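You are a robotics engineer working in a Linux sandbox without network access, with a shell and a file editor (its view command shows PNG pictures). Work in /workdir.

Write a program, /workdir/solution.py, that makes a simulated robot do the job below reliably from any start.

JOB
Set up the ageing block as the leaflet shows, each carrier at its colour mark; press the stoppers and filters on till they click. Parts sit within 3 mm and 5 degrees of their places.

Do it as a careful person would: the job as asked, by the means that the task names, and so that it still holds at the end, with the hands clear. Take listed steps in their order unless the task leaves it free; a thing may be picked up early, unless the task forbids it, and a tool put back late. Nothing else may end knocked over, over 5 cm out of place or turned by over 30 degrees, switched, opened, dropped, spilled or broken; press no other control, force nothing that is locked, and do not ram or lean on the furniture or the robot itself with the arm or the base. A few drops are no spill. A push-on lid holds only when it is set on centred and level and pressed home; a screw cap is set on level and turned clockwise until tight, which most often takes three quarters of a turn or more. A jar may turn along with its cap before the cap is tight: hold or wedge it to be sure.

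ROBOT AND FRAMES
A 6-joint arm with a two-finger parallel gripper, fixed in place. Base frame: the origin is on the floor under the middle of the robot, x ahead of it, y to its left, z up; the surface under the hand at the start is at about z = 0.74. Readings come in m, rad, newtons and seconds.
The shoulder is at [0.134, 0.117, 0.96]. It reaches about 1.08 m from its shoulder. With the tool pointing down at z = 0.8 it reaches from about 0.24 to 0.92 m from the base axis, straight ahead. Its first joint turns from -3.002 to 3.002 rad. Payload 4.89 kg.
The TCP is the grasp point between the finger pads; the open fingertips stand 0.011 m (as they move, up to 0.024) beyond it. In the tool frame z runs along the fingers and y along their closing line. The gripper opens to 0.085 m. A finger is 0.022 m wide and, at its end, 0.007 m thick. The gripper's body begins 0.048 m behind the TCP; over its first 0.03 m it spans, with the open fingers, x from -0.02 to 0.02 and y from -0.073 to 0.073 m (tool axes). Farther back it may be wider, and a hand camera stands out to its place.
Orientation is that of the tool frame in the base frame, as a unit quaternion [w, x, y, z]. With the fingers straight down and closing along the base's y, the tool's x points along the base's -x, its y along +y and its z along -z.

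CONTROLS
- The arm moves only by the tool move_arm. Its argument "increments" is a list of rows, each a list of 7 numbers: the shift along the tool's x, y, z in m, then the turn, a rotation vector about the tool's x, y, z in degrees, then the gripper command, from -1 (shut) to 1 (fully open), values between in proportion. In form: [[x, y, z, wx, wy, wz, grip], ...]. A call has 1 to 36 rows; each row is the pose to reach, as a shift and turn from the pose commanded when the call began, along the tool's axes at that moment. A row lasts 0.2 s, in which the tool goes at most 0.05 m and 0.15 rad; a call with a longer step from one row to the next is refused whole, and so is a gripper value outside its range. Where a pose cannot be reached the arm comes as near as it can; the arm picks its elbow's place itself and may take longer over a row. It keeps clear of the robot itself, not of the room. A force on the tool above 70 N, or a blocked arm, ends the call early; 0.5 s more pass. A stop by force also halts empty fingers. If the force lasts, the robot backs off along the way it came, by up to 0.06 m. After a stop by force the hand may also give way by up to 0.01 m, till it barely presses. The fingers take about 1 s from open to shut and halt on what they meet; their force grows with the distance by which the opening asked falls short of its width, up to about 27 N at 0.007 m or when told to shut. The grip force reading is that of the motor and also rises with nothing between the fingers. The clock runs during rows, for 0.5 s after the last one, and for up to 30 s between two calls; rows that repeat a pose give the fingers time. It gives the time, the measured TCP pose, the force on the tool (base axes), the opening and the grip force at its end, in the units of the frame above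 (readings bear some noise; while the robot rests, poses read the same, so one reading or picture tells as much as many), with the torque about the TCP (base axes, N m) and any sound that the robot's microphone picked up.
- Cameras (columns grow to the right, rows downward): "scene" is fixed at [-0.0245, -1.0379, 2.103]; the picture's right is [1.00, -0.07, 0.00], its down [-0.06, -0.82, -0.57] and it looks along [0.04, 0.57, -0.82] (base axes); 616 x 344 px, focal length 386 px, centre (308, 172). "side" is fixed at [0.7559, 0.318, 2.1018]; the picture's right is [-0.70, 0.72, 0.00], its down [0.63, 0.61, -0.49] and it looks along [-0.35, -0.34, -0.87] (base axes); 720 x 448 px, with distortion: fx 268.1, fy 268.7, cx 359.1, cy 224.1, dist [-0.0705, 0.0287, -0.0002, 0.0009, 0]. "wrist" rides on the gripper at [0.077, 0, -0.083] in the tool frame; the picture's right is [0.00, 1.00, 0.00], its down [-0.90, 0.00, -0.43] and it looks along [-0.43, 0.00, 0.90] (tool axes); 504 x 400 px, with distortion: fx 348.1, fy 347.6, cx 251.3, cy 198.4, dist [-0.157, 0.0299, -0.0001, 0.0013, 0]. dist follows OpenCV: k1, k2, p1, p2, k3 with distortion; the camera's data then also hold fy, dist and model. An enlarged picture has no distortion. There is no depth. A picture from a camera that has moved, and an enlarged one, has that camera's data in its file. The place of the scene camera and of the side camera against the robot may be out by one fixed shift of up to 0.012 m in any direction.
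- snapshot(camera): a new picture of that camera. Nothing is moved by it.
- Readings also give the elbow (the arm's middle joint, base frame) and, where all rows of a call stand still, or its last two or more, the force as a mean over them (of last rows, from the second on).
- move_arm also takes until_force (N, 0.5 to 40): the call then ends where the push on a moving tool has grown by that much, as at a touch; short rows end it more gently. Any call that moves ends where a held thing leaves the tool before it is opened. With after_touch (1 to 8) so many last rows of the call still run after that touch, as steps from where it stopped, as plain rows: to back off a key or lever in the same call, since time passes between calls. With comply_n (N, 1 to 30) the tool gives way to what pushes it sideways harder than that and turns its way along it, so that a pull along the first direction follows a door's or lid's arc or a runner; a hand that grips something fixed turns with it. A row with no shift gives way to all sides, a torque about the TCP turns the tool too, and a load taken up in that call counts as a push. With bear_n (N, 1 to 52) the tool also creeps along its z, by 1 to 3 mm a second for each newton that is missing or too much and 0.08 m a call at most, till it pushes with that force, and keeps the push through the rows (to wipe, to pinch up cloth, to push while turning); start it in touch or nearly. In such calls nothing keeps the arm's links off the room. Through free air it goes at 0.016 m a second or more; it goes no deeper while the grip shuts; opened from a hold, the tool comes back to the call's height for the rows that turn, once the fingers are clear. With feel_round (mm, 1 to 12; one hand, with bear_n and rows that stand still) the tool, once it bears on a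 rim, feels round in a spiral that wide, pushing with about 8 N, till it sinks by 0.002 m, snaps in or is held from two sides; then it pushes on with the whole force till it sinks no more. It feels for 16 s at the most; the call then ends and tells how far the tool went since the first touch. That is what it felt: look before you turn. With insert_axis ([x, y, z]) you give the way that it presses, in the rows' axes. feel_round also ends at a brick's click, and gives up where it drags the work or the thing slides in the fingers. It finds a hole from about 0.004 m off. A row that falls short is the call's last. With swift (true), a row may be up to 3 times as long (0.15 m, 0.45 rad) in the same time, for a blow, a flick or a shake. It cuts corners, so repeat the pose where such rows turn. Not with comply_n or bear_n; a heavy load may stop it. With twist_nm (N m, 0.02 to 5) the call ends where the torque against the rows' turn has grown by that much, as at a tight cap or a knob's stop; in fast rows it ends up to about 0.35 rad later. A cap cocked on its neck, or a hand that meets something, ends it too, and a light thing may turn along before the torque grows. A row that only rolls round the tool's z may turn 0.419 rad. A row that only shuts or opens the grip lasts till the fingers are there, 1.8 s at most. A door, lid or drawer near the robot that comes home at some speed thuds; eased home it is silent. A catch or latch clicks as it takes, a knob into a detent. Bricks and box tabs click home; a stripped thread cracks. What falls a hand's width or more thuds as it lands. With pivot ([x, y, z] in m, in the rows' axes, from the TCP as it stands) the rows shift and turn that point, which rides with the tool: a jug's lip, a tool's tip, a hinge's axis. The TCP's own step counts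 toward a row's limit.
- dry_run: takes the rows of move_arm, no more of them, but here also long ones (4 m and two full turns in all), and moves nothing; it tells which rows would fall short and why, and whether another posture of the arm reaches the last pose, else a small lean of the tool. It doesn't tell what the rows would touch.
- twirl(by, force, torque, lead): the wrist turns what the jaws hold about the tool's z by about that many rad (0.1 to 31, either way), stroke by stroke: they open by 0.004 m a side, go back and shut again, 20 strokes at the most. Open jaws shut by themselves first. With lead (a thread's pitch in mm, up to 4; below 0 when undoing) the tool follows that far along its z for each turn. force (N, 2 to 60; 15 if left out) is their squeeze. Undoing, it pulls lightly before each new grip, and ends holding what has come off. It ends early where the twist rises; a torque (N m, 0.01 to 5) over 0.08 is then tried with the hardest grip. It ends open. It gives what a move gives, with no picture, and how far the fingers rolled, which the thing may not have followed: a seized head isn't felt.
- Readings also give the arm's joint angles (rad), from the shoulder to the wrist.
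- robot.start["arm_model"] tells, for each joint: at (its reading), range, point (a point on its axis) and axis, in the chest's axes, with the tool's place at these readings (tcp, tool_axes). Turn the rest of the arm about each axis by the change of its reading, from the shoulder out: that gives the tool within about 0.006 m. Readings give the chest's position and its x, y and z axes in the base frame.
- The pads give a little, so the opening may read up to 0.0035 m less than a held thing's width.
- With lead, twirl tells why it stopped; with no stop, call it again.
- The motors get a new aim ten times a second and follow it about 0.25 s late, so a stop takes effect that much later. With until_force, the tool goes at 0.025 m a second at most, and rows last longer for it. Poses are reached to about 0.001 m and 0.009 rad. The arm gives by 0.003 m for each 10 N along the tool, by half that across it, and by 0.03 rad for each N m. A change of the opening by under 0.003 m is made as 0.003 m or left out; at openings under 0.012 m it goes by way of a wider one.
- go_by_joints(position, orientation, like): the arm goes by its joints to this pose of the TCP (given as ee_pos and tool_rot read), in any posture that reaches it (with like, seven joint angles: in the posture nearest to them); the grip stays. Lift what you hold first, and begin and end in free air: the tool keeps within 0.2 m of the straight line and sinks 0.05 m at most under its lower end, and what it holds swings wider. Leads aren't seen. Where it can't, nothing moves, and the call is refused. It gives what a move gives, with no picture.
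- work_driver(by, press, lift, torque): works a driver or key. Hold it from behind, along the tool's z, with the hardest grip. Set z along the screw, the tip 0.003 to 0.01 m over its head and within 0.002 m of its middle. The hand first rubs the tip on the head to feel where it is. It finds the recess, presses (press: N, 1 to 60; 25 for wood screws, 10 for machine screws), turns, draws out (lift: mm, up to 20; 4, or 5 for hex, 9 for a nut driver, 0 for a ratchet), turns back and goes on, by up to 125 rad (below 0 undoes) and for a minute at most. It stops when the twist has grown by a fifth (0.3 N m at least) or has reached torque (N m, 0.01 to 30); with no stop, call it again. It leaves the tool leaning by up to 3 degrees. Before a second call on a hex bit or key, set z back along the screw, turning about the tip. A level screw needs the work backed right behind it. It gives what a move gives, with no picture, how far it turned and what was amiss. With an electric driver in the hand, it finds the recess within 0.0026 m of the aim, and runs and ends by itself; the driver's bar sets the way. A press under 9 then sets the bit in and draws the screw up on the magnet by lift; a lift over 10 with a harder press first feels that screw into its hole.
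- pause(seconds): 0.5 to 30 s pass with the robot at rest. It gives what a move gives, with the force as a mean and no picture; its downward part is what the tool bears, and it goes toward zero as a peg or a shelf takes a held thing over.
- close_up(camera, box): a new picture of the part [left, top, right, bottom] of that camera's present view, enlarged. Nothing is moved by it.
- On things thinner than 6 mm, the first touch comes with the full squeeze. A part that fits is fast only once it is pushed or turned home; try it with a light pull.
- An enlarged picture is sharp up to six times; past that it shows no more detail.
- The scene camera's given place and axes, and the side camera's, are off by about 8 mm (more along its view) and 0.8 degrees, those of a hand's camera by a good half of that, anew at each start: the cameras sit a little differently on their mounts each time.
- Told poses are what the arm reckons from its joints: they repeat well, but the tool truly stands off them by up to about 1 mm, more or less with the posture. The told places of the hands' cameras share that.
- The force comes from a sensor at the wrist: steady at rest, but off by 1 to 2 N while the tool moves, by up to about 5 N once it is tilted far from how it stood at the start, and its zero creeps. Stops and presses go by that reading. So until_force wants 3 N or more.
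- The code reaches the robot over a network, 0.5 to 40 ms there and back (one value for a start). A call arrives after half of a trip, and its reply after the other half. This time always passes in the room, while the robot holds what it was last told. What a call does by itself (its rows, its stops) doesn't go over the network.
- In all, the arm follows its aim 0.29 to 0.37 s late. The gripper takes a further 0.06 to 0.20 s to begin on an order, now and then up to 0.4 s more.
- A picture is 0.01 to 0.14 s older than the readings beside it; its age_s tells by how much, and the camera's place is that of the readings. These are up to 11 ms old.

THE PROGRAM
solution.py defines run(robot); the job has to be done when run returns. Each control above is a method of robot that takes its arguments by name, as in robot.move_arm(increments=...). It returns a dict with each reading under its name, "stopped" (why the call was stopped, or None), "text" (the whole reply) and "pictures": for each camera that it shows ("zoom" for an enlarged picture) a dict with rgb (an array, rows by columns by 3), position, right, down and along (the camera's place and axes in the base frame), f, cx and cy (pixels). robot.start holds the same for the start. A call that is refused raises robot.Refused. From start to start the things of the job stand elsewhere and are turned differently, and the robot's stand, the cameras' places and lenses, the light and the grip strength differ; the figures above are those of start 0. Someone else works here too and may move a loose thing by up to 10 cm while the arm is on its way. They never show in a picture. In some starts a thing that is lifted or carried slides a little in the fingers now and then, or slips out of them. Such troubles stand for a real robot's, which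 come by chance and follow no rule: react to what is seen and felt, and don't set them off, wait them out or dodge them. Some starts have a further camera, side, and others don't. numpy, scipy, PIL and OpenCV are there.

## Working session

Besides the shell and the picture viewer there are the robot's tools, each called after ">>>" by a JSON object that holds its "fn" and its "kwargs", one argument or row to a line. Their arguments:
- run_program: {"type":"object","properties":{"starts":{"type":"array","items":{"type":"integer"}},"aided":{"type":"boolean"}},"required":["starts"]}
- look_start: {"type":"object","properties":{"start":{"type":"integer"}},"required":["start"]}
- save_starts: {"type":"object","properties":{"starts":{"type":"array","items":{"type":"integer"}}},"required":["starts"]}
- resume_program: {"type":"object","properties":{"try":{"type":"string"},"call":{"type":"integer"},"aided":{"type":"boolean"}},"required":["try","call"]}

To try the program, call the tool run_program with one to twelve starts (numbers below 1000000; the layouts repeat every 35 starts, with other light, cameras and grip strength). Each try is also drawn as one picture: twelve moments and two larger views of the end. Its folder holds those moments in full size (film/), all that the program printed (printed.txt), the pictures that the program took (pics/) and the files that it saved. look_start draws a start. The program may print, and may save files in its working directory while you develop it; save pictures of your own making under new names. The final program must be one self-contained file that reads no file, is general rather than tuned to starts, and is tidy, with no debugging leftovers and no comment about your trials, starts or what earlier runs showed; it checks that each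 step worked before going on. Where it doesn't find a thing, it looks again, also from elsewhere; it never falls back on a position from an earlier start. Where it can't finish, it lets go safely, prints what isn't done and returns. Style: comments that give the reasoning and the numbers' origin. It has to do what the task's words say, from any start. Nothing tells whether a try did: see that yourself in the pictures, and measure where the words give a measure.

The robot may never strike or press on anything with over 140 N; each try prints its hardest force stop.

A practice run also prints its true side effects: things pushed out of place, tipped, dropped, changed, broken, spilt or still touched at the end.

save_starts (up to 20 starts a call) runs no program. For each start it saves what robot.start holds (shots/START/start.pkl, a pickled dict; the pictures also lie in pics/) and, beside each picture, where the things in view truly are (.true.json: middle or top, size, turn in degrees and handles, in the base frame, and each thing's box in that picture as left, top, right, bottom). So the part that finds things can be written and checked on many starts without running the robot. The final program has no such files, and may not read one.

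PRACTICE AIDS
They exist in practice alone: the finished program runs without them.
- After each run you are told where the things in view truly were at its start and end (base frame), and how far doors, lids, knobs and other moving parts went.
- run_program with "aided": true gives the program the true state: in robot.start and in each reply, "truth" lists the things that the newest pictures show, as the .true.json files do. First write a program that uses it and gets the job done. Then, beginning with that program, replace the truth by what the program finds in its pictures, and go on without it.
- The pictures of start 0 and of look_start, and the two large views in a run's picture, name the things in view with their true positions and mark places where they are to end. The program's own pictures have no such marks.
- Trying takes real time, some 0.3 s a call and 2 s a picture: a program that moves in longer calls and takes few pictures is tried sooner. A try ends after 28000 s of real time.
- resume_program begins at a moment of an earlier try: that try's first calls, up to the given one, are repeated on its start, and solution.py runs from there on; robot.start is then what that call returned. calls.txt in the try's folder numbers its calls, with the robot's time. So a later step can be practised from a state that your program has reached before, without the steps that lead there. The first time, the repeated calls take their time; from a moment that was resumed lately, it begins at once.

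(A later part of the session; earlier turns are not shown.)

>>> {"fn": "run_program", "kwargs": {
  "starts": [14,13,15,16,17,20,22,34]
}}

```text
start 14: the program ran to its end; ended at 1800 s after 930 calls; force stops 0; side effects: at stopper on the floor; picture: runs/025_start14/film.png
truly, at the start (base frame, m): ageing block middle [0.815, -0.148, 0.768], turned -87.0 degrees; ageing tube middle [0.88, 0.078, 0.755], turned 89.0 degrees; specimen carrier middle [0.743, -0.426, 0.823], turned -98.0 degrees; ageing tube middle [0.641, -0.168, 0.795], turned -116.0 degrees; specimen carrier middle [0.734, -0.496, 0.823], turned -98.0 degrees; ageing tube middle [0.603, 0.13, 0.795], turned 114.0 degrees; specimen carrier middle [0.753, -0.357, 0.823], turned -98.0 degrees; dial thermometer middle [0.851, -0.422, 0.749], turned -159.0 degrees; bored stopper middle [0.834, 0.112, 0.754], turned 85.0 degrees; air filter middle [0.849, -0.334, 0.752], turned -29.0 degrees; bored stopper middle [0.602, 0.021, 0.754], turned 101.0 degrees; air filter middle [0.601, -0.532, 0.76], turned 84.0 degrees; bored stopper middle [0.629, -0.104, 0.754], turned -127.0 degrees; air filter middle [0.939, -0.452, 0.752], turned -83.0 degrees; carrier board middle [0.695, -0.45, 0.759], turned -98.0 degrees
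truly, at the end (base frame, m): ageing block middle [0.815, -0.148, 0.768], turned -87.0 degrees; ageing tube middle [0.817, -0.186, 0.807], turned 102.0 degrees; specimen carrier middle [0.812, -0.066, 0.831], turned -87.0 degrees; ageing tube middle [0.815, -0.126, 0.807], turned -103.0 degrees; specimen carrier middle [0.816, -0.127, 0.831], turned -86.0 degrees; ageing tube middle [0.811, -0.066, 0.807], turned 99.0 degrees; specimen carrier middle [0.818, -0.185, 0.831], turned -87.0 degrees; dial thermometer middle [0.819, -0.238, 0.796], turned 31.0 degrees; bored stopper middle [0.407, 1.75, 0.016], turned 57.0 degrees; air filter middle [0.816, -0.126, 0.906], turned -15.0 degrees; bored stopper middle [0.815, -0.126, 0.862], turned 94.0 degrees; air filter middle [0.812, -0.066, 0.906], turned 125.0 degrees; bored stopper middle [0.811, -0.066, 0.862], turned -123.0 degrees; air filter middle [0.939, -0.452, 0.752], turned -83.0 degrees; ageing leaflet middle [0.997, -0.185, 0.873], turned -90.0 degrees; tube board middle [0.72, 0.112, 0.759], turned -90.0 degrees
truly, parts that move: brown kit box lid turns from 90 (shut) to 0 (open) degrees: 0 at the start, 0 to 0 on the way, 0 at the end; brown kit box right lid wing turns from 90 (shut) to 0 (open) degrees: 0 at the start, 0 to 0 on the way, 0 at the end; brown kit box lid flap turns from 90 (shut) to 0 (open) degrees: 0 at the start, 0 to 0 on the way, 0 at the end; brown kit box right back ear turns from 90 (shut) to 0 (open) degrees: 0 at the start, 0 to 0 on the way, 0 at the end; brown kit box right side turns from 90 (shut) to 0 (open) degrees: 0 at the start, 0 to 0 on the way, 0 at the end; brown kit box left back ear turns from 90 (shut) to 0 (open) degrees: 0 at the start, 0 to 0 on the way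, 0 at the end; brown kit box left side turns from 90 (shut) to 0 (open) degrees: 0 at the start, 0 to 0 on the way, 0 at the end; brown kit box left lid wing turns from 90 (shut) to 0 (open) degrees: 0 at the start, 0 to 0 on the way, 0 at the end
stopper for bore 2: the fingers didn't get hold of the stopper
stopper for bore 3: the arm was stopped on its way (stopped in row 5: the held thing left the tool; the commanded pose is now the measured one)
stopper for bore 3: the arm was stopped on its way (stopped in row 18: the held thing left the tool; the commanded pose is now the measured one)
stopper for bore 3: no stopper for it is to be seen
stopper for bore 3: no stopper for it is to be seen
stopper for bore 3: no stopper for it is to be seen
Not done: stopper in bore 3, filter in bore 3

start 13: the program ran to its end; ended at 997 s after 571 calls; force stops 0; side effects: none; picture: runs/025_start13/film.png
truly, at the start (base frame, m): ageing block middle [0.433, 0.551, 0.768], turned -174.0 degrees; ageing tube middle [0.169, 0.58, 0.795], turned -86.0 degrees; specimen carrier middle [0.649, 0.394, 0.823], turned -48.0 degrees; ageing tube middle [0.175, 0.785, 0.803], turned -1.0 degrees; specimen carrier middle [0.695, 0.342, 0.823], turned -48.0 degrees; ageing tube middle [0.143, 0.643, 0.795], turned -58.0 degrees; specimen carrier middle [0.602, 0.446, 0.823], turned -48.0 degrees; dial thermometer middle [0.564, 0.305, 0.753], turned 166.0 degrees; bored stopper middle [0.094, 0.717, 0.754], turned 148.0 degrees; air filter middle [0.793, 0.453, 0.752], turned 20.0 degrees; bored stopper middle [0.214, 0.722, 0.762], turned -48.0 degrees; air filter middle [0.445, 0.323, 0.752], turned -104.0 degrees; bored stopper middle [0.246, 0.679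, 0.762], turned 143.0 degrees; air filter middle [0.721, 0.476, 0.752], turned -49.0 degrees
truly, at the end (base frame, m): ageing block middle [0.433, 0.551, 0.768], turned -174.0 degrees; ageing tube middle [0.515, 0.56, 0.807], turned -111.0 degrees; specimen carrier middle [0.516, 0.56, 0.831], turned 6.0 degrees; ageing tube middle [0.455, 0.553, 0.807], turned -33.0 degrees; specimen carrier middle [0.456, 0.554, 0.831], turned 6.0 degrees; ageing tube middle [0.396, 0.548, 0.807], turned -84.0 degrees; specimen carrier middle [0.396, 0.549, 0.831], turned 7.0 degrees; dial thermometer middle [0.343, 0.543, 0.795], turned -132.0 degrees; bored stopper middle [0.515, 0.56, 0.862], turned 110.0 degrees; air filter middle [0.516, 0.56, 0.906], turned 40.0 degrees; bored stopper middle [0.455, 0.553, 0.862], turned -80.0 degrees; air filter middle [0.455, 0.554, 0.906], turned -83.0 degrees; bored stopper middle [0.396, 0.548, 0.862], turned 119.0 degrees; air filter middle [0.396, 0.548, 0.906], turned -29.0 degrees; carrier board middle [0.635, 0.342, 0.759], turned -48.0 degrees; ageing leaflet middle [0.614, 0.724, 0.873], turned -45.0 degrees
truly, parts that move: brown kit box right lid wing turns from 90 (shut) to 0 (open) degrees: 0 at the start, 0 to 0 on the way, 0 at the end; brown kit box right back ear turns from 90 (shut) to 0 (open) degrees: 0 at the start, 0 to 0 on the way, 0 at the end; brown kit box lid flap turns from 90 (shut) to 0 (open) degrees: 0 at the start, 0 to 0 on the way, 0 at the end
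stopper for bore 1: the fingers didn't get hold of the stopper
All is set up.

start 15: the program ran to its end; ended at 974 s after 545 calls; force stops 0; side effects: none; picture: runs/025_start15/film.png
truly, at the start (base frame, m): ageing block middle [0.733, -0.247, 0.768], turned -92.0 degrees; ageing tube middle [0.54, 0.067, 0.795], turned -94.0 degrees; specimen carrier middle [0.667, -0.511, 0.823], turned -89.0 degrees; ageing tube middle [0.543, 0.009, 0.795], turned -136.0 degrees; specimen carrier middle [0.668, -0.581, 0.823], turned -89.0 degrees; ageing tube middle [0.595, -0.17, 0.795], turned -76.0 degrees; specimen carrier middle [0.666, -0.441, 0.823], turned -89.0 degrees; dial thermometer middle [0.758, -0.423, 0.749], turned 76.0 degrees; bored stopper middle [0.65, 0.011, 0.762], turned -170.0 degrees; air filter middle [0.795, -0.574, 0.752], turned -61.0 degrees; bored stopper middle [0.584, -0.332, 0.754], turned -66.0 degrees; air filter middle [0.755, -0.486, 0.752], turned -102.0 degrees; bored stopper middle [0.533, -0.093, 0.754], turned -49.0 degrees; air filter middle [0.78, -0.662, 0.752], turned -6.0 degrees; tube board middle [0.689, 0.016, 0.759], turned -88.0 degrees; brown kit box lid flap middle [0.69, 0.177, 0.741], turned to 0.0 degrees (shut 90.0, open 0.0)
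truly, at the end (base frame, m): ageing block middle [0.733, -0.247, 0.768], turned -92.0 degrees; ageing tube middle [0.734, -0.225, 0.807], turned -112.0 degrees; specimen carrier middle [0.735, -0.167, 0.831], turned -92.0 degrees; ageing tube middle [0.735, -0.166, 0.807], turned -147.0 degrees; specimen carrier middle [0.734, -0.224, 0.831], turned -91.0 degrees; ageing tube middle [0.732, -0.286, 0.807], turned -79.0 degrees; specimen carrier middle [0.733, -0.286, 0.831], turned -91.0 degrees; dial thermometer middle [0.73, -0.338, 0.796], turned 3.0 degrees; bored stopper middle [0.732, -0.286, 0.862], turned 171.0 degrees; air filter middle [0.734, -0.224, 0.906], turned -48.0 degrees; bored stopper middle [0.735, -0.166, 0.862], turned -46.0 degrees; air filter middle [0.735, -0.167, 0.906], turned -82.0 degrees; bored stopper middle [0.734, -0.225, 0.862], turned -54.0 degrees; air filter middle [0.733, -0.286, 0.906], turned 8.0 degrees; ageing leaflet middle [0.933, -0.29, 0.873], turned -94.0 degrees; carrier board middle [0.623, -0.542, 0.759], turned -89.0 degrees
truly, parts that move: brown kit box lid flap turns from 90 (shut) to 0 (open) degrees: 0 at the start, 0 to 0 on the way, 0 at the end; brown kit box left lid wing turns from 90 (shut) to 0 (open) degrees: 0 at the start, 0 to 0 on the way, 0 at the end; brown kit box lid turns from 90 (shut) to 0 (open) degrees: 0 at the start, 0 to 0 on the way, 0 at the end; brown kit box right lid wing turns from 90 (shut) to 0 (open) degrees: 0 at the start, 0 to 0 on the way, 0 at the end
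All is set up.

start 16: the program ran to its end; ended at 1146 s after 622 calls; force stops 0; side effects: none; picture: runs/025_start16/film.png
truly, at the start (base frame, m): ageing block middle [0.662, 0.046, 0.768], turned 164.0 degrees; ageing tube middle [0.742, 0.179, 0.795], turned 142.0 degrees; specimen carrier middle [0.715, -0.167, 0.823], turned -90.0 degrees; ageing tube middle [0.509, 0.433, 0.756], turned -88.0 degrees; specimen carrier middle [0.715, -0.237, 0.823], turned -90.0 degrees; ageing tube middle [0.546, 0.326, 0.795], turned -162.0 degrees; specimen carrier middle [0.715, -0.097, 0.823], turned -90.0 degrees; dial thermometer middle [0.804, -0.287, 0.749], turned 42.0 degrees; bored stopper middle [0.78, 0.355, 0.754], turned 79.0 degrees; air filter middle [0.887, -0.171, 0.752], turned -56.0 degrees; bored stopper middle [0.617, 0.178, 0.754], turned 118.0 degrees; air filter middle [0.657, -0.22, 0.76], turned 77.0 degrees; bored stopper middle [0.77, 0.422, 0.756], turned 16.0 degrees; air filter middle [0.536, -0.13, 0.752], turned -164.0 degrees; carrier board middle [0.67, -0.197, 0.759], turned -90.0 degrees; blue plug middle [0.606, -0.401, 0.746], turned 1.0 degrees
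truly, at the end (base frame, m): ageing block middle [0.662, 0.046, 0.768], turned 164.0 degrees; ageing tube middle [0.683, 0.04, 0.807], turned 125.0 degrees; specimen carrier middle [0.74, 0.023, 0.831], turned -15.0 degrees; ageing tube middle [0.625, 0.057, 0.807], turned -16.0 degrees; specimen carrier middle [0.684, 0.04, 0.831], turned -17.0 degrees; ageing tube middle [0.741, 0.023, 0.807], turned 166.0 degrees; specimen carrier middle [0.624, 0.057, 0.831], turned -17.0 degrees; dial thermometer middle [0.576, 0.07, 0.796], turned -178.0 degrees; bored stopper middle [0.683, 0.04, 0.862], turned 54.0 degrees; air filter middle [0.624, 0.057, 0.906], turned -42.0 degrees; bored stopper middle [0.741, 0.023, 0.862], turned 103.0 degrees; air filter middle [0.684, 0.04, 0.906], turned 98.0 degrees; bored stopper middle [0.625, 0.057, 0.862], turned -76.0 degrees; air filter middle [0.74, 0.023, 0.906], turned -150.0 degrees; carrier board middle [0.67, -0.197, 0.759], turned -90.0 degrees; ageing leaflet middle [0.924, 0.102, 0.873], turned -89.0 degrees
truly, parts that move: brown kit box right lid wing turns from 90 (shut) to 0 (open) degrees: 0 at the start, 0 to 0 on the way, 0 at the end; brown kit box lid flap turns from 90 (shut) to 0 (open) degrees: 0 at the start, 0 to 0 on the way, 0 at the end
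filter for bore 1: the filter is no longer where it was
All is set up.

start 17: the program ran to its end; ended at 943 s after 517 calls; force stops 0; side effects: none; picture: runs/025_start17/film.png
truly, at the start (base frame, m): ageing block middle [0.8, -0.211, 0.768], turned -80.0 degrees; ageing tube middle [0.89, 0.036, 0.795], turned 11.0 degrees; specimen carrier middle [0.815, -0.467, 0.823], turned -90.0 degrees; ageing tube middle [0.74, 0.126, 0.803], turned 139.0 degrees; specimen carrier middle [0.815, -0.537, 0.823], turned -90.0 degrees; ageing tube middle [0.65, -0.311, 0.795], turned -86.0 degrees; specimen carrier middle [0.815, -0.397, 0.823], turned -90.0 degrees; dial thermometer middle [0.641, -0.427, 0.749], turned 24.0 degrees; bored stopper middle [0.655, 0.051, 0.754], turned -107.0 degrees; air filter middle [0.714, -0.622, 0.76], turned -98.0 degrees; bored stopper middle [0.645, -0.135, 0.754], turned 8.0 degrees; air filter middle [0.874, -0.422, 0.752], turned 149.0 degrees; bored stopper middle [0.96, -0.013, 0.754], turned 121.0 degrees; air filter middle [0.892, -0.494, 0.752], turned -179.0 degrees
truly, at the end (base frame, m): ageing block middle [0.8, -0.211, 0.768], turned -80.0 degrees; ageing tube middle [0.786, -0.131, 0.807], turned -1.0 degrees; specimen carrier middle [0.787, -0.13, 0.831], turned -79.0 degrees; ageing tube middle [0.797, -0.19, 0.807], turned 112.0 degrees; specimen carrier middle [0.798, -0.19, 0.831], turned -80.0 degrees; ageing tube middle [0.808, -0.249, 0.807], turned -77.0 degrees; specimen carrier middle [0.808, -0.249, 0.831], turned -77.0 degrees; dial thermometer middle [0.817, -0.3, 0.796], turned -35.0 degrees; bored stopper middle [0.786, -0.131, 0.862], turned -119.0 degrees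; air filter middle [0.787, -0.13, 0.906], turned -65.0 degrees; bored stopper middle [0.797, -0.19, 0.862], turned 10.0 degrees; air filter middle [0.798, -0.19, 0.906], turned 159.0 degrees; bored stopper middle [0.808, -0.249, 0.862], turned 103.0 degrees; air filter middle [0.808, -0.249, 0.906], turned -167.0 degrees; ageing leaflet middle [1.023, -0.29, 0.873], turned -90.0 degrees; carrier board middle [0.77, -0.497, 0.759], turned -90.0 degrees
truly, parts that move: brown kit box right lid wing turns from 90 (shut) to 0 (open) degrees: 0 at the start, 0 to 0 on the way, 0 at the end; brown kit box lid turns from 90 (shut) to 0 (open) degrees: 0 at the start, 0 to 0 on the way, 0 at the end; brown kit box lid flap turns from 90 (shut) to 0 (open) degrees: 0 at the start, 0 to 0 on the way, 0 at the end
All is set up.

start 20: the program did not end by itself; ended at 93 s after 85 calls; force stops 0; side effects: none; picture: runs/025_start20/film.png
truly, at the start (base frame, m): ageing block middle [0.762, -0.171, 0.768], turned -173.0 degrees; ageing tube middle [0.651, 0.186, 0.795], turned 122.0 degrees; specimen carrier middle [0.816, -0.384, 0.823], turned -91.0 degrees; ageing tube middle [0.853, 0.006, 0.795], turned 8.0 degrees; specimen carrier middle [0.814, -0.454, 0.823], turned -91.0 degrees; ageing tube middle [0.726, 0.077, 0.803], turned 3.0 degrees; specimen carrier middle [0.817, -0.314, 0.823], turned -91.0 degrees; dial thermometer middle [0.657, -0.389, 0.753], turned 86.0 degrees; bored stopper middle [0.641, 0.087, 0.754], turned -102.0 degrees; air filter middle [0.647, -0.324, 0.752], turned -169.0 degrees; bored stopper middle [0.745, 0.217, 0.762], turned 33.0 degrees; air filter middle [0.941, -0.435, 0.752], turned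 -136.0 degrees; bored stopper middle [0.892, 0.145, 0.754], turned -100.0 degrees; air filter middle [0.771, -0.495, 0.76], turned 32.0 degrees
truly, at the end (base frame, m): ageing block middle [0.762, -0.171, 0.768], turned -173.0 degrees; ageing tube middle [0.651, 0.186, 0.795], turned 122.0 degrees; specimen carrier middle [0.816, -0.384, 0.823], turned -91.0 degrees; ageing tube middle [0.853, 0.006, 0.795], turned 8.0 degrees; specimen carrier middle [0.814, -0.454, 0.823], turned -91.0 degrees; ageing tube middle [0.726, 0.077, 0.803], turned 3.0 degrees; specimen carrier middle [0.817, -0.314, 0.823], turned -91.0 degrees; dial thermometer middle [0.657, -0.389, 0.753], turned 86.0 degrees; bored stopper middle [0.641, 0.087, 0.754], turned -102.0 degrees; air filter middle [0.647, -0.324, 0.752], turned -169.0 degrees; bored stopper middle [0.745, 0.217, 0.762], turned 33.0 degrees; air filter middle [0.941, -0.435, 0.752], turned -136.0 degrees; bored stopper middle [0.892, 0.145, 0.754], turned -100.0 degrees; air filter middle [0.771, -0.495, 0.76], turned 32.0 degrees; brown kit box right lid wing middle [0.682, 0.427, 0.741], turned to 0.0 degrees (shut 90.0, open 0.0)
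truly, parts that move: brown kit box right lid wing turns from 90 (shut) to 0 (open) degrees: 0 at the start, 0 to 0 on the way, 0 at the end; brown kit box lid flap turns from 90 (shut) to 0 (open) degrees: 0 at the start, 0 to 0 on the way, 0 at the end

start 22: the program ran to its end; ended at 1143 s after 639 calls; force stops 0; side effects: none; picture: runs/025_start22/film.png
truly, at the start (base frame, m): ageing block middle [0.843, -0.164, 0.768], turned 87.0 degrees; ageing tube middle [0.88, 0.186, 0.795], turned 35.0 degrees; specimen carrier middle [0.815, -0.417, 0.823], turned -90.0 degrees; ageing tube middle [0.9, 0.065, 0.795], turned -41.0 degrees; specimen carrier middle [0.815, -0.487, 0.823], turned -90.0 degrees; ageing tube middle [0.642, 0.105, 0.795], turned -32.0 degrees; specimen carrier middle [0.815, -0.347, 0.823], turned -90.0 degrees; dial thermometer middle [0.92, -0.46, 0.749], turned 4.0 degrees; bored stopper middle [0.721, -0.067, 0.754], turned 120.0 degrees; air filter middle [0.638, -0.485, 0.752], turned 59.0 degrees; bored stopper middle [0.735, -0.139, 0.754], turned 158.0 degrees; air filter middle [0.819, -0.593, 0.752], turned 127.0 degrees; bored stopper middle [0.662, -0.13, 0.754], turned -167.0 degrees; tube board middle [0.77, 0.112, 0.759], turned -90.0 degrees
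truly, at the end (base frame, m): ageing block middle [0.843, -0.164, 0.768], turned 87.0 degrees; ageing tube middle [0.846, -0.126, 0.807], turned 23.0 degrees; specimen carrier middle [0.838, -0.245, 0.831], turned -93.0 degrees; ageing tube middle [0.838, -0.246, 0.807], turned -62.0 degrees; specimen carrier middle [0.843, -0.185, 0.831], turned -93.0 degrees; ageing tube middle [0.842, -0.186, 0.807], turned -51.0 degrees; specimen carrier middle [0.846, -0.125, 0.831], turned -93.0 degrees; dial thermometer middle [0.848, -0.075, 0.796], turned 53.0 degrees; bored stopper middle [0.846, -0.126, 0.862], turned 116.0 degrees; air filter middle [0.838, -0.245, 0.906], turned 86.0 degrees; bored stopper middle [0.838, -0.246, 0.862], turned 154.0 degrees; air filter middle [0.846, -0.125, 0.906], turned 123.0 degrees; bored stopper middle [0.842, -0.186, 0.862], turned -163.0 degrees; air filter middle [0.842, -0.186, 0.906], turned 71.0 degrees; ageing leaflet middle [1.043, -0.184, 0.873], turned -88.0 degrees; tube board middle [0.77, 0.112, 0.759], turned -90.0 degrees
truly, parts that move: brown kit box right lid wing turns from 90 (shut) to 0 (open) degrees: 0 at the start, 0 to 0 on the way, 0 at the end; brown kit box lid turns from 90 (shut) to 0 (open) degrees: 0 at the start, 0 to 0 on the way, 0 at the end; brown kit box right back ear turns from 90 (shut) to 0 (open) degrees: 0 at the start, 0 to 0 on the way, 0 at the end; brown kit box lid flap turns from 90 (shut) to 0 (open) degrees: 0 at the start, 0 to 0 on the way, 0 at the end
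stopper for bore 1: the stopper didn't come up (stopped in row 2: the held thing left the tool; the commanded pose is now the measured one)
stopper for bore 3: the stopper didn't come up (stopped in row 2: the held thing left the tool; the commanded pose is now the measured one)
All is set up.

start 34: the program did not end by itself; ended at 330 s after 187 calls; force stops 0; side effects: none; picture: runs/025_start34/film.png
truly, at the start (base frame, m): ageing block middle [0.805, -0.147, 0.768], turned -99.0 degrees; ageing tube middle [0.593, 0.005, 0.795], turned 140.0 degrees; specimen carrier middle [0.749, -0.421, 0.823], turned -89.0 degrees; ageing tube middle [0.688, 0.127, 0.803], turned 129.0 degrees; specimen carrier middle [0.75, -0.491, 0.823], turned -89.0 degrees; ageing tube middle [0.641, -0.234, 0.795], turned -165.0 degrees; specimen carrier middle [0.748, -0.351, 0.823], turned -89.0 degrees; dial thermometer middle [0.634, -0.588, 0.752], turned -137.0 degrees; bored stopper middle [0.682, 0.048, 0.762], turned 7.0 degrees; air filter middle [0.577, -0.426, 0.751], turned 24.0 degrees; bored stopper middle [0.852, 0.072, 0.754], turned 46.0 degrees; air filter middle [0.833, -0.565, 0.752], turned -95.0 degrees; bored stopper middle [0.642, -0.155, 0.754], turned 11.0 degrees; air filter middle [0.843, -0.412, 0.752], turned -156.0 degrees; tube board middle [0.72, 0.112, 0.759], turned -90.0 degrees; brown kit box lid flap middle [0.74, 0.277, 0.741], turned to 0.0 degrees (shut 90.0, open 0.0)
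truly, at the end (base frame, m): ageing block middle [0.805, -0.147, 0.768], turned -99.0 degrees; ageing tube middle [0.593, 0.005, 0.795], turned 140.0 degrees; specimen carrier middle [0.749, -0.421, 0.823], turned -89.0 degrees; ageing tube middle [0.688, 0.127, 0.803], turned 129.0 degrees; specimen carrier middle [0.75, -0.491, 0.823], turned -89.0 degrees; ageing tube middle [0.641, -0.234, 0.795], turned -165.0 degrees; specimen carrier middle [0.748, -0.351, 0.823], turned -89.0 degrees; dial thermometer middle [0.634, -0.588, 0.752], turned -137.0 degrees; bored stopper middle [0.682, 0.048, 0.762], turned 7.0 degrees; air filter middle [0.577, -0.426, 0.751], turned 24.0 degrees; bored stopper middle [0.852, 0.072, 0.754], turned 46.0 degrees; air filter middle [0.833, -0.565, 0.752], turned -95.0 degrees; bored stopper middle [0.642, -0.155, 0.754], turned 11.0 degrees; air filter middle [0.843, -0.412, 0.752], turned -156.0 degrees; brown kit box right lid wing middle [0.632, 0.377, 0.741], turned to 0.0 degrees (shut 90.0, open 0.0); brown kit box right back ear middle [0.622, 0.489, 0.741], turned to 0.0 degrees (shut 90.0, open 0.0)
truly, parts that move: brown kit box lid flap turns from 90 (shut) to 0 (open) degrees: 0 at the start, 0 to 0 on the way, 0 at the end; brown kit box lid turns from 90 (shut) to 0 (open) degrees: 0 at the start, 0 to 0 on the way, 0 at the end; brown kit box right lid wing turns from 90 (shut) to 0 (open) degrees: 0 at the start, 0 to 0 on the way, 0 at the end; brown kit box right back ear turns from 90 (shut) to 0 (open) degrees: 0 at the start, 0 to 0 on the way, 0 at the end; brown kit box right side turns from 90 (shut) to 0 (open) degrees: 0 at the start, 0 to 0 on the way, 0 at the end
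thermometer for the small hole: the fingers met something on the way to the thermometer
thermometer for the small hole: the fingers met something on the way to the thermometer
```

```bash
cd /workdir; for s in 20 34; do echo == $s; ls runs/025_start$s | head -20; tail -30 runs/025_start$s/printed.txt; tail -25 runs/025_start$s/log.txt | cut -c1-200; done
```

```text
== 20
calls.txt
film
film.png
log.txt
pics
printed.txt
solution.py
== 34
calls.txt
film
film.png
log.txt
n001.jpg
n002.jpg
pics
printed.txt
solution.py
thermometer for the small hole: the fingers met something on the way to the thermometer
thermometer for the small hole: the fingers met something on the way to the thermometer
158 inspect filter 1.195 [ 0.579 -0.427  0.752] 74.06 0.00142 
158 candidate stopper 1.125 [0.683 0.047 0.763] 
168 inspect stopper 0.8486 [0.684 0.046 0.763] 0.8347 0.00156 
168 candidate stopper 1.211 [ 0.643 -0.155  0.756] 
177 inspect stopper 1.024 [ 0.643 -0.157  0.755] 0.1069 0.001842 
177 candidate stopper 1.235 [0.852 0.072 0.756] 
186 inspect stopper 0.9683 [0.853 0.071 0.755] 0.08401 0.001697 
186 candidate tube 1.006 [ 0.643 -0.234  0.796] 
198 inspect tube 0.9207 [ 0.642 -0.235  0.796] 0.2288 0.001625 
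198 candidate tube 0.8285 [0.594 0.004 0.797] 
211 inspect tube 0.9726 [0.595 0.003 0.797] 0.3856 0.001661 
211 candidate tube 0.8317 [0.689 0.127 0.804] 
224 inspect tube 0.8795 [0.69  0.125 0.804] 0.4131 0.002212 
224 candidate thermometer 0.4366 [ 0.635 -0.588  0.754] 
238 inspect thermometer 0.4672 [ 0.635 -0.59   0.753] 85.93 0.00246 
246 inspect thermometer 0.4567 [ 0.635 -0.59   0.753] 85.29 0.001035 
246 plan thermometer 6.6 False -82.5 7.962 1.5 
253 hover thermometer [0.602] 0.0009092 True [n001]
256 blocked [0.    0.    0.004] stopped in row 3: the force on the tool changed by as much as was asked; the commanded pose now lies on the row's line, as far along as the tool got 
258 TROUBLE the fingers met something on the way to the thermometer 
276 inspect thermometer 0.5311 [ 0.636 -0.589  0.752] 84.96 0.001867 
276 plan thermometer 6.648 False -82.5 7.849 1.5 
285 hover thermometer [0.489] 0.001484 True [n002]
288 blocked [ 0.    -0.     0.004] stopped in row 3: the force on the tool changed by as much as was asked; the commanded pose now lies on the row's line, as far along as the tool got 
289 TROUBLE the fingers met something on the way to the thermometer 
```

```bash
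cd /workdir && python3 summ.py 25
```

```text
== runs/025_start13
  222 doubtful thermometer 0.3688 [0.563 0.306 0.755] 
  296 sits thermometer [0.895 0.907] [-1.034 0.168 0.408] 2.642 [n005] 
  619 TROUBLE the fingers didn't get hold of the stopper 
  634 inspect stopper 0.04184 [0.107 0.72 0.758] 91.01 0.02697 
  971 held filter 0.8263 [0.356 0.043 2.384] [-0.006 1.293 -0.107] first 0.6989 other 0.8263 [n075] 
  twists -0.1 0.1 0.5 0.3 0.4 1.3 0.1 0.3 1.4 real 903
== runs/025_start14
  153 doubtful filter 0.9555 [ 0.602 -0.533 0.759] 
  222 doubtful tube 0.6167 [0.879 0.077 0.757] 
  258 doubtful thermometer 0.4129 [ 0.852 -0.422 0.749] 
  315 held thermometer 0.7412 [ 0.194 0.746 -2.283] [3.245 3.355 3.473] first 0.7412 other 0.7762 [n003] 
  473 !! None stopped in row 3: the held thing left the tool [0.833 0.105 0.782] 0.0333 
  488 set down stopper [ 0.429 0.222 -0.924] None 
  504 plan tube 7.531 False -97.5 9.392 7.5 
  532 set down tube [-0.081 0.368 -2.131] stopped in row 8: the force on the tool changed by as much as was asked; the commanded pose now lies on the ro
  572 held tube 0.5359 [-1.302 -0.146 1.825] [-0.005 -0.119 -0.04 ] first 0.4881 other 0.5359 [n022] 
  671 held carrier 0.8168 [ 0.026 -0.299 0.324] [ 0.068 0.153 -6.18 ] first 0.8168 other 0.8249 [n033] 
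  773 !! None stopped in row 3: the held thing left the tool [ 0.629 -0.104 0.781] 0.0355 
  865 TROUBLE the fingers didn't get hold of the stopper 
  877 inspect stopper 0.1807 [0.61 0.027 0.755] 65.5 0.02242 
  1015 !! None stopped in row 5: the held thing left the tool [ 0.651 -0.318 1.006] 0.0312 
  1015 TROUBLE the arm was stopped on its way (stopped in row 5: the held thing left the tool) 
  1048 doubtful stopper 0.763 [0.426 0.529 0.759] 
  1068 inspect stopper 0.182 [0.422 0.539 0.763] 90 0.03476 
  1068 doubtful stopper 0.6212 [ 0.653 -0.306 0.752] 
  1080 inspect stopper 0.7032 [ 0.651 -0.309 0.747] 21.9 0.008766 
  1086 inspect stopper 0.6813 [ 0.651 -0.309 0.747] 22.12 0.0004719 
  1107 plan stopper 7.941 False -105 53.45 35 
  1129 !! thud, thud stopped in row 18: the held thing left the tool [ 0.652 -0.19 1.026] 0.0333 
  1129 TROUBLE the arm was stopped on its way (stopped in row 18: the held thing left the tool) 
  1130 !! thud None [ 0.652 -0.19 1.026] 0.0333 
  1164 doubtful stopper 0.6818 [ 0.999 -0.798 0.755] 
  1194 inspect stopper 0.4713 [ 0.998 -0.797 0.756] 89.43 0.02219 
  1194 doubtful stopper 0.6381 [ 0.833 -0.837 0.756] 
  1201 inspect stopper 0.2095 [ 0.846 -0.844 0.759] 69.83 0.01901 
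  1201 doubtful stopper 0.5653 [ 0.915 -0.379 0.762] 
  1210 inspect stopper 0.4247 [ 0.913 -0.379 0.76 ] 59.84 0.002945 
  1210 doubtful stopper 0.5425 [ 0.902 -0.899 0.761] 
  1218 inspect stopper 0.3229 [ 0.901 -0.901 0.766] 88.21 0.006256 
  1218 doubtful stopper 0.5248 [ 0.915 -0.38 0.758] 
  1218 doubtful stopper 0.5059 [ 0.603 -0.542 0.754] 
  1227 inspect stopper 0.1667 [ 0.603 -0.544 0.757] 162.5 0.007752 
  1227 doubtful stopper 0.4774 [ 0.914 -0.81 0.757] 
  1234 inspect stopper 0.02706 [ 0.902 -0.804 0.762] 94.68 0.0225 
  1234 doubtful stopper 0.4443 [ 0.914 -0.321 0.762] 
  1242 inspect stopper 0.24 [ 0.921 -0.324 0.761] 87.37 0.03186 
  1242 doubtful stopper 0.4402 [0.911 0.53 0.758] 
  1254 inspect stopper 0.2608 [0.914 0.531 0.755] 20.17 0.006631 
  1254 doubtful stopper 0.4377 [0.911 0.53 0.758] 
  1254 doubtful stopper 0.4105 [ 0.393 -0.262 0.758] 
  1266 inspect stopper 0.1389 [ 0.4 -0.254 0.755] 67.14 0.02706 
  1266 doubtful stopper 0.3755 [1.035 0.383 0.753] 
  1276 inspect stopper 0.4953 [1.031 0.385 0.748] 71.9 0.007065 
  1276 doubtful stopper 0.3675 [0.915 0.428 0.752] 
  1284 inspect stopper 0.3176 [0.921 0.427 0.757] 98.75 0.02487 
  1284 doubtful stopper 0.3602 [ 0.393 -0.264 0.758] 
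  1284 TROUBLE no stopper for it is to be seen 
  1317 doubtful stopper 0.7364 [0.467 0.407 0.758] 
  1345 inspect stopper 0.05124 [0.448 0.421 0.761] 5.91 0.03975 
  1345 doubtful stopper 0.5383 [ 0.995 -0.805 0.756] 
  1356 inspect stopper 0.4215 [ 0.984 -0.801 0.76 ] 71.69 0.01375 
  1356 doubtful stopper 0.4964 [ 0.915 -0.38 0.757] 
  1363 inspect stopper 0.3892 [ 0.921 -0.373 0.759] 54.76 0.01524 
  1363 doubtful stopper 0.4956 [ 0.915 -0.38 0.756] 
  1363 doubtful stopper 0.4853 [ 0.612 -0.648 0.747] 
  1376 inspect stopper 0.1829 [ 0.613 -0.653 0.736] 7.925 0.01286 
  1376 doubtful stopper 0.4686 [0.533 0.442 0.758] 
  1389 inspect stopper 0.204 [0.542 0.443 0.757] 64.32 0.01083 
  1389 doubtful stopper 0.4583 [1.02 0.378 0.758] 
  1398 inspect stopper 0.4021 [1.01 0.383 0.756] 89.89 0.03185 
  1398 doubtful stopper 0.456 [ 0.426 -0.205 0.754] 
  1416 inspect stopper 0.196 [ 0.439 -0.216 0.753] 69.4 0.03 
  1416 doubtful stopper 0.456 [ 0.426 -0.205 0.754] 
  1416 doubtful stopper 0.4492 [0.533 0.439 0.758] 
  1416 doubtful stopper 0.4051 [ 0.917 -0.239 0.756] 
  1424 inspect stopper 0.3602 [ 0.912 -0.246 0.762] 74.28 0.01221 
  1424 doubtful stopper 0.3978 [ 0.732 -0.641 0.751] 
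  1433 inspect stopper 0.3517 [ 0.736 -0.645 0.743] 14.67 0.00992 
  1433 doubtful stopper 0.3905 [1.027 0.52 0.759] 
  1446 inspect stopper 0.2191 [1.043 0.513 0.755] 78.77 0.02625 
  1446 doubtful stopper 0.3898 [1.199 0.51 0.758] 
  1452 inspect stopper 0.1873 [1.186 0.501 0.761] 94.46 0.03285 
  1452 doubtful stopper 0.381 [ 0.773 -0.069 0.773] 
  1460 inspect stopper 0.1983 [ 0.773 -0.067 0.76 ] 60.91 0.03321 
  1460 doubtful stopper 0.3725 [ 0.921 -0.805 0.755] 
  1468 inspect stopper 0.2715 [ 0.91 -0.813 0.758] 92.44 0.01863 
  1468 doubtful stopper 0.3632 [0.911 0.01 0.757] 
  1478 inspect stopper 0.378 [0.915 0.01 0.76 ] 92.92 0.005316 
  1478 TROUBLE no stopper for it is to be seen 
  1512 doubtful stopper 0.754 [0.426 0.528 0.758] 
  1545 inspect stopper 0.1698 [0.423 0.54 0.751] 90.04 0.03516 
  1545 doubtful stopper 0.5654 [ 1.007 -0.8 0.754] 
  1559 inspect stopper 0.3054 [ 1.006 -0.802 0.758] 94.51 0.02892 
  1559 doubtful stopper 0.4819 [ 0.916 -0.315 0.761] 
  1566 inspect stopper 0.4025 [ 0.923 -0.303 0.756] 93.22 0.02156 
  1566 doubtful stopper 0.4625 [ 0.917 -0.381 0.759] 
  1573 inspect stopper 0.4219 [ 0.918 -0.38 0.763] 69.66 0.005791 
  1573 doubtful stopper 0.4605 [ 0.433 -0.19 0.754] 
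  1584 inspect stopper 0.1236 [ 0.421 -0.191 0.75 ] 11.08 0.0152 
  1584 doubtful stopper 0.4574 [ 0.493 -0.109 0.754] 
  1592 inspect stopper 0.252 [ 0.481 -0.108 0.752] 89.66 0.02964 
  1592 doubtful stopper 0.4574 [ 0.493 -0.109 0.754] 
  1592 doubtful stopper 0.449 [ 0.736 -0.643 0.755] 
  1602 inspect stopper 0.2443 [ 0.731 -0.646 0.747] 24.86 0.03466 
  1602 doubtful stopper 0.4479 [1.014 0.373 0.755] 
  1613 inspect stopper 0.3976 [1.012 0.371 0.752] 90.79 0.004014 
  1613 doubtful stopper 0.4238 [ 0.612 -0.647 0.75 ] 
  1632 inspect stopper 0.1601 [ 0.604 -0.658 0.757] 63.88 0.02643 
  1632 doubtful stopper 0.4132 [ 0.907 -0.004 0.757] 
  1643 inspect stopper 0.3393 [ 0.914 -0.001 0.757] 96.94 0.02163 
  1643 doubtful stopper 0.3984 [0.91 0.006 0.753] 
  1651 inspect stopper 0.3917 [ 0.917 -0.002 0.756] 92.84 0.02947 
  1651 doubtful stopper 0.3893 [ 0.917 -0.241 0.755] 
  1659 inspect stopper 0.1818 [ 0.926 -0.248 0.758] 60.63 0.01397 
  1659 doubtful stopper 0.3793 [0.928 0.516 0.758] 
  1669 inspect stopper 0.2416 [0.929 0.515 0.758] 7.883 0.003364 
  1669 doubtful stopper 0.3625 [ 1.086 -0.141 0.756] 
  1680 inspect stopper 0.5573 [ 1.087 -0.131 0.76 ] 74.57 0.02534 
  1687 inspect stopper 0.5842 [ 1.086 -0.129 0.757] 74.47 0.003613 
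  1692 inspect stopper 0.5636 [ 1.086 -0.13 0.761] 74.51 0.004376 
  1692 TROUBLE no stopper for it is to be seen 
  1771 held filter 0.8265 [ 2.135 -0.123 0.625] [ 0.005 0.446 -0.028] first 0.3183 other 0.8265 [n072] 
  twists 0.7 1.6 0.1 -3.0 0.3 1.4 0.3 1.8 real 1514
== runs/025_start15
  242 plan thermometer 6.596 False -82.5 1.729 1.5 
  271 set down thermometer [-0.332 -0.452 0.108] stopped in row 7: the force on the tool changed by as much as was asked; the commanded pose now lies on
  660 held stopper 0.8457 [0.485 0.001 3.134] [-0.001 0.039 0. ] first 0.8457 other 0.8775 [n043] 
  718 !! None stopped in row 3: the held thing left the tool [ 0.534 -0.094 0.781] 0.0346 
  twists 0.4 0.5 0.6 0.1 0.5 0.5 -0.1 0.6 0.8 real 869
== runs/025_start16
  276 doubtful tube 0.6873 [0.744 0.179 0.795] 
  352 held thermometer 0.442 [-0.358 -0.225 0.731] [ 0.29 -0.903 0.133] first 0.442 other 0.5537 [n003] 
  362 rim [ 0.045 -0.384 -0.276] [3.4 1.8 0. ] 
  362 held thermometer 0.3854 [0.061 0.182 0.334] [-0.127 -0.372 -0.037] first 0.3854 other 0.4168 [n005] 
  366 held thermometer 0.3556 [ 0.108 -0.171 0.367] [ 0.473 -0.171 0.228] first 0.3556 other 0.4448 [n006] 
  376 rim [-0.175 -0.861 -0.406] [ 3.2 1.8 -0.1] 
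  386 !! None stopped in row 4: it sank and bears again, or is held from two sides [0.581 0.053 0.844] 0.0285 
  386 felt [ -2.5 -1.996 -45.245] -0.0001, -0.0001, 0.96] 
  523 held tube 0.4545 [-3.52 0.137 1.712] [-0.055 -0.187 0.003] first 0.418 other 0.4545 [n021] 
  567 held carrier 0.7884 [-0.633 -0.774 -1.651] [ 0.218 -0.2 -1.588] first 0.7884 other 0.7882 [n026] 
  619 held carrier 0.7766 [-0.65 -0.745 -1.259] [ 0.222 -0.304 0.718] first 0.7766 other 0.7766 [n032] 
  647 twist 6.56 0.2013 [ 1.506 -0.019 -0.03 ] 62 29.84 [n035] 
  693 held carrier 0.8467 [-0.588 -0.922 -1.063] [ 0.247 0.012 -0.376] first 0.8467 other 0.8502 [n041] 
  869 !! None stopped in row 3: the held thing left the tool [0.767 0.422 0.784] 0.0351 
  877 !! None stopped in row 3: the held thing left the tool [0.767 0.422 0.784] 0.0324 
  934 hover filter [0.09] 8.734e-05 True [n066] 
  934 TROUBLE the filter is no longer where it was 
  947 inspect filter 0.02776 [ 0.554 -0.111 0.752] 3.275 0.02556 
  twists 0.5 6.6 2.8 -0.1 0.6 0.8 -0.7 0.1 0.8 -0.5 -0.4 real 1031
== runs/025_start17
  141 doubtful filter 0.883 [ 0.716 -0.623 0.761] 
  209 doubtful tube 0.6769 [0.739 0.124 0.807] 
  245 doubtful thermometer 0.3795 [ 0.643 -0.429 0.747] 
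  634 !! None stopped in row 3: the held thing left the tool [0.657 0.051 0.78 ] 0.0345 
  twists 1.0 0.5 0.6 0.8 -0.0 0.9 0.8 0.2 2.8 real 933
== runs/025_start20
== runs/025_start22
  148 doubtful filter 0.9787 [ 0.818 -0.594 0.75 ] 
  226 doubtful thermometer 0.4034 [ 0.76 -0.863 0.75 ] 
  247 inspect thermometer 0.2576 [ 0.762 -0.863 0.744] 84.04 0.007925 
  247 doubtful thermometer 0.389 [ 0.917 -0.46 0.752] 
  267 plan thermometer 7.112 False -90 18.22 9 
  294 set down thermometer [ 0.262 -0.446 0.849] stopped in row 6: the force on the tool changed by as much as was asked; the commanded pose now lies on
  557 sits carrier [0.606 0.663] [1.133 1.938 0.485] 0.9672 [n027] 
  681 !! None stopped in row 3: the held thing left the tool [ 0.734 -0.139 0.782] 0.0315 
  685 TROUBLE the stopper didn't come up (stopped in row 2: the held thing left the tool) 
  816 !! None stopped in row 3: the held thing left the tool [ 0.66 -0.13 0.78] 0.0347 
  872 !! None stopped in row 3: the held thing left the tool [ 0.72 -0.066 0.781] 0.0353 
  874 !! None stopped in row 3: the held thing left the tool [ 0.72 -0.066 0.782] 0.0353 
  876 TROUBLE the stopper didn't come up (stopped in row 2: the held thing left the tool) 
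  1108 taken filter 0.3459 [-1.555 -0.051 0.572] [ 0.008 -0.008 -0.016] [0.01 0. ] [n079] 
  twists 0.3 0.2 0.4 0.3 0.1 0.5 0.3 0.2 0.5 real 984
== runs/025_start34
  143 doubtful filter 0.9539 [ 0.578 -0.426 0.751] 
  246 plan thermometer 6.6 False -82.5 7.962 1.5 
  256 blocked [0. 0. 0.004] stopped in row 3: the force on the tool changed by as much as was asked; the commanded pose now lies on the row's line, as f
  258 TROUBLE the fingers met something on the way to the thermometer 
  276 plan thermometer 6.648 False -82.5 7.849 1.5 
  288 blocked [ 0. -0. 0.004] stopped in row 3: the force on the tool changed by as much as was asked; the commanded pose now lies on the row's line, as
  289 TROUBLE the fingers met something on the way to the thermometer 
```

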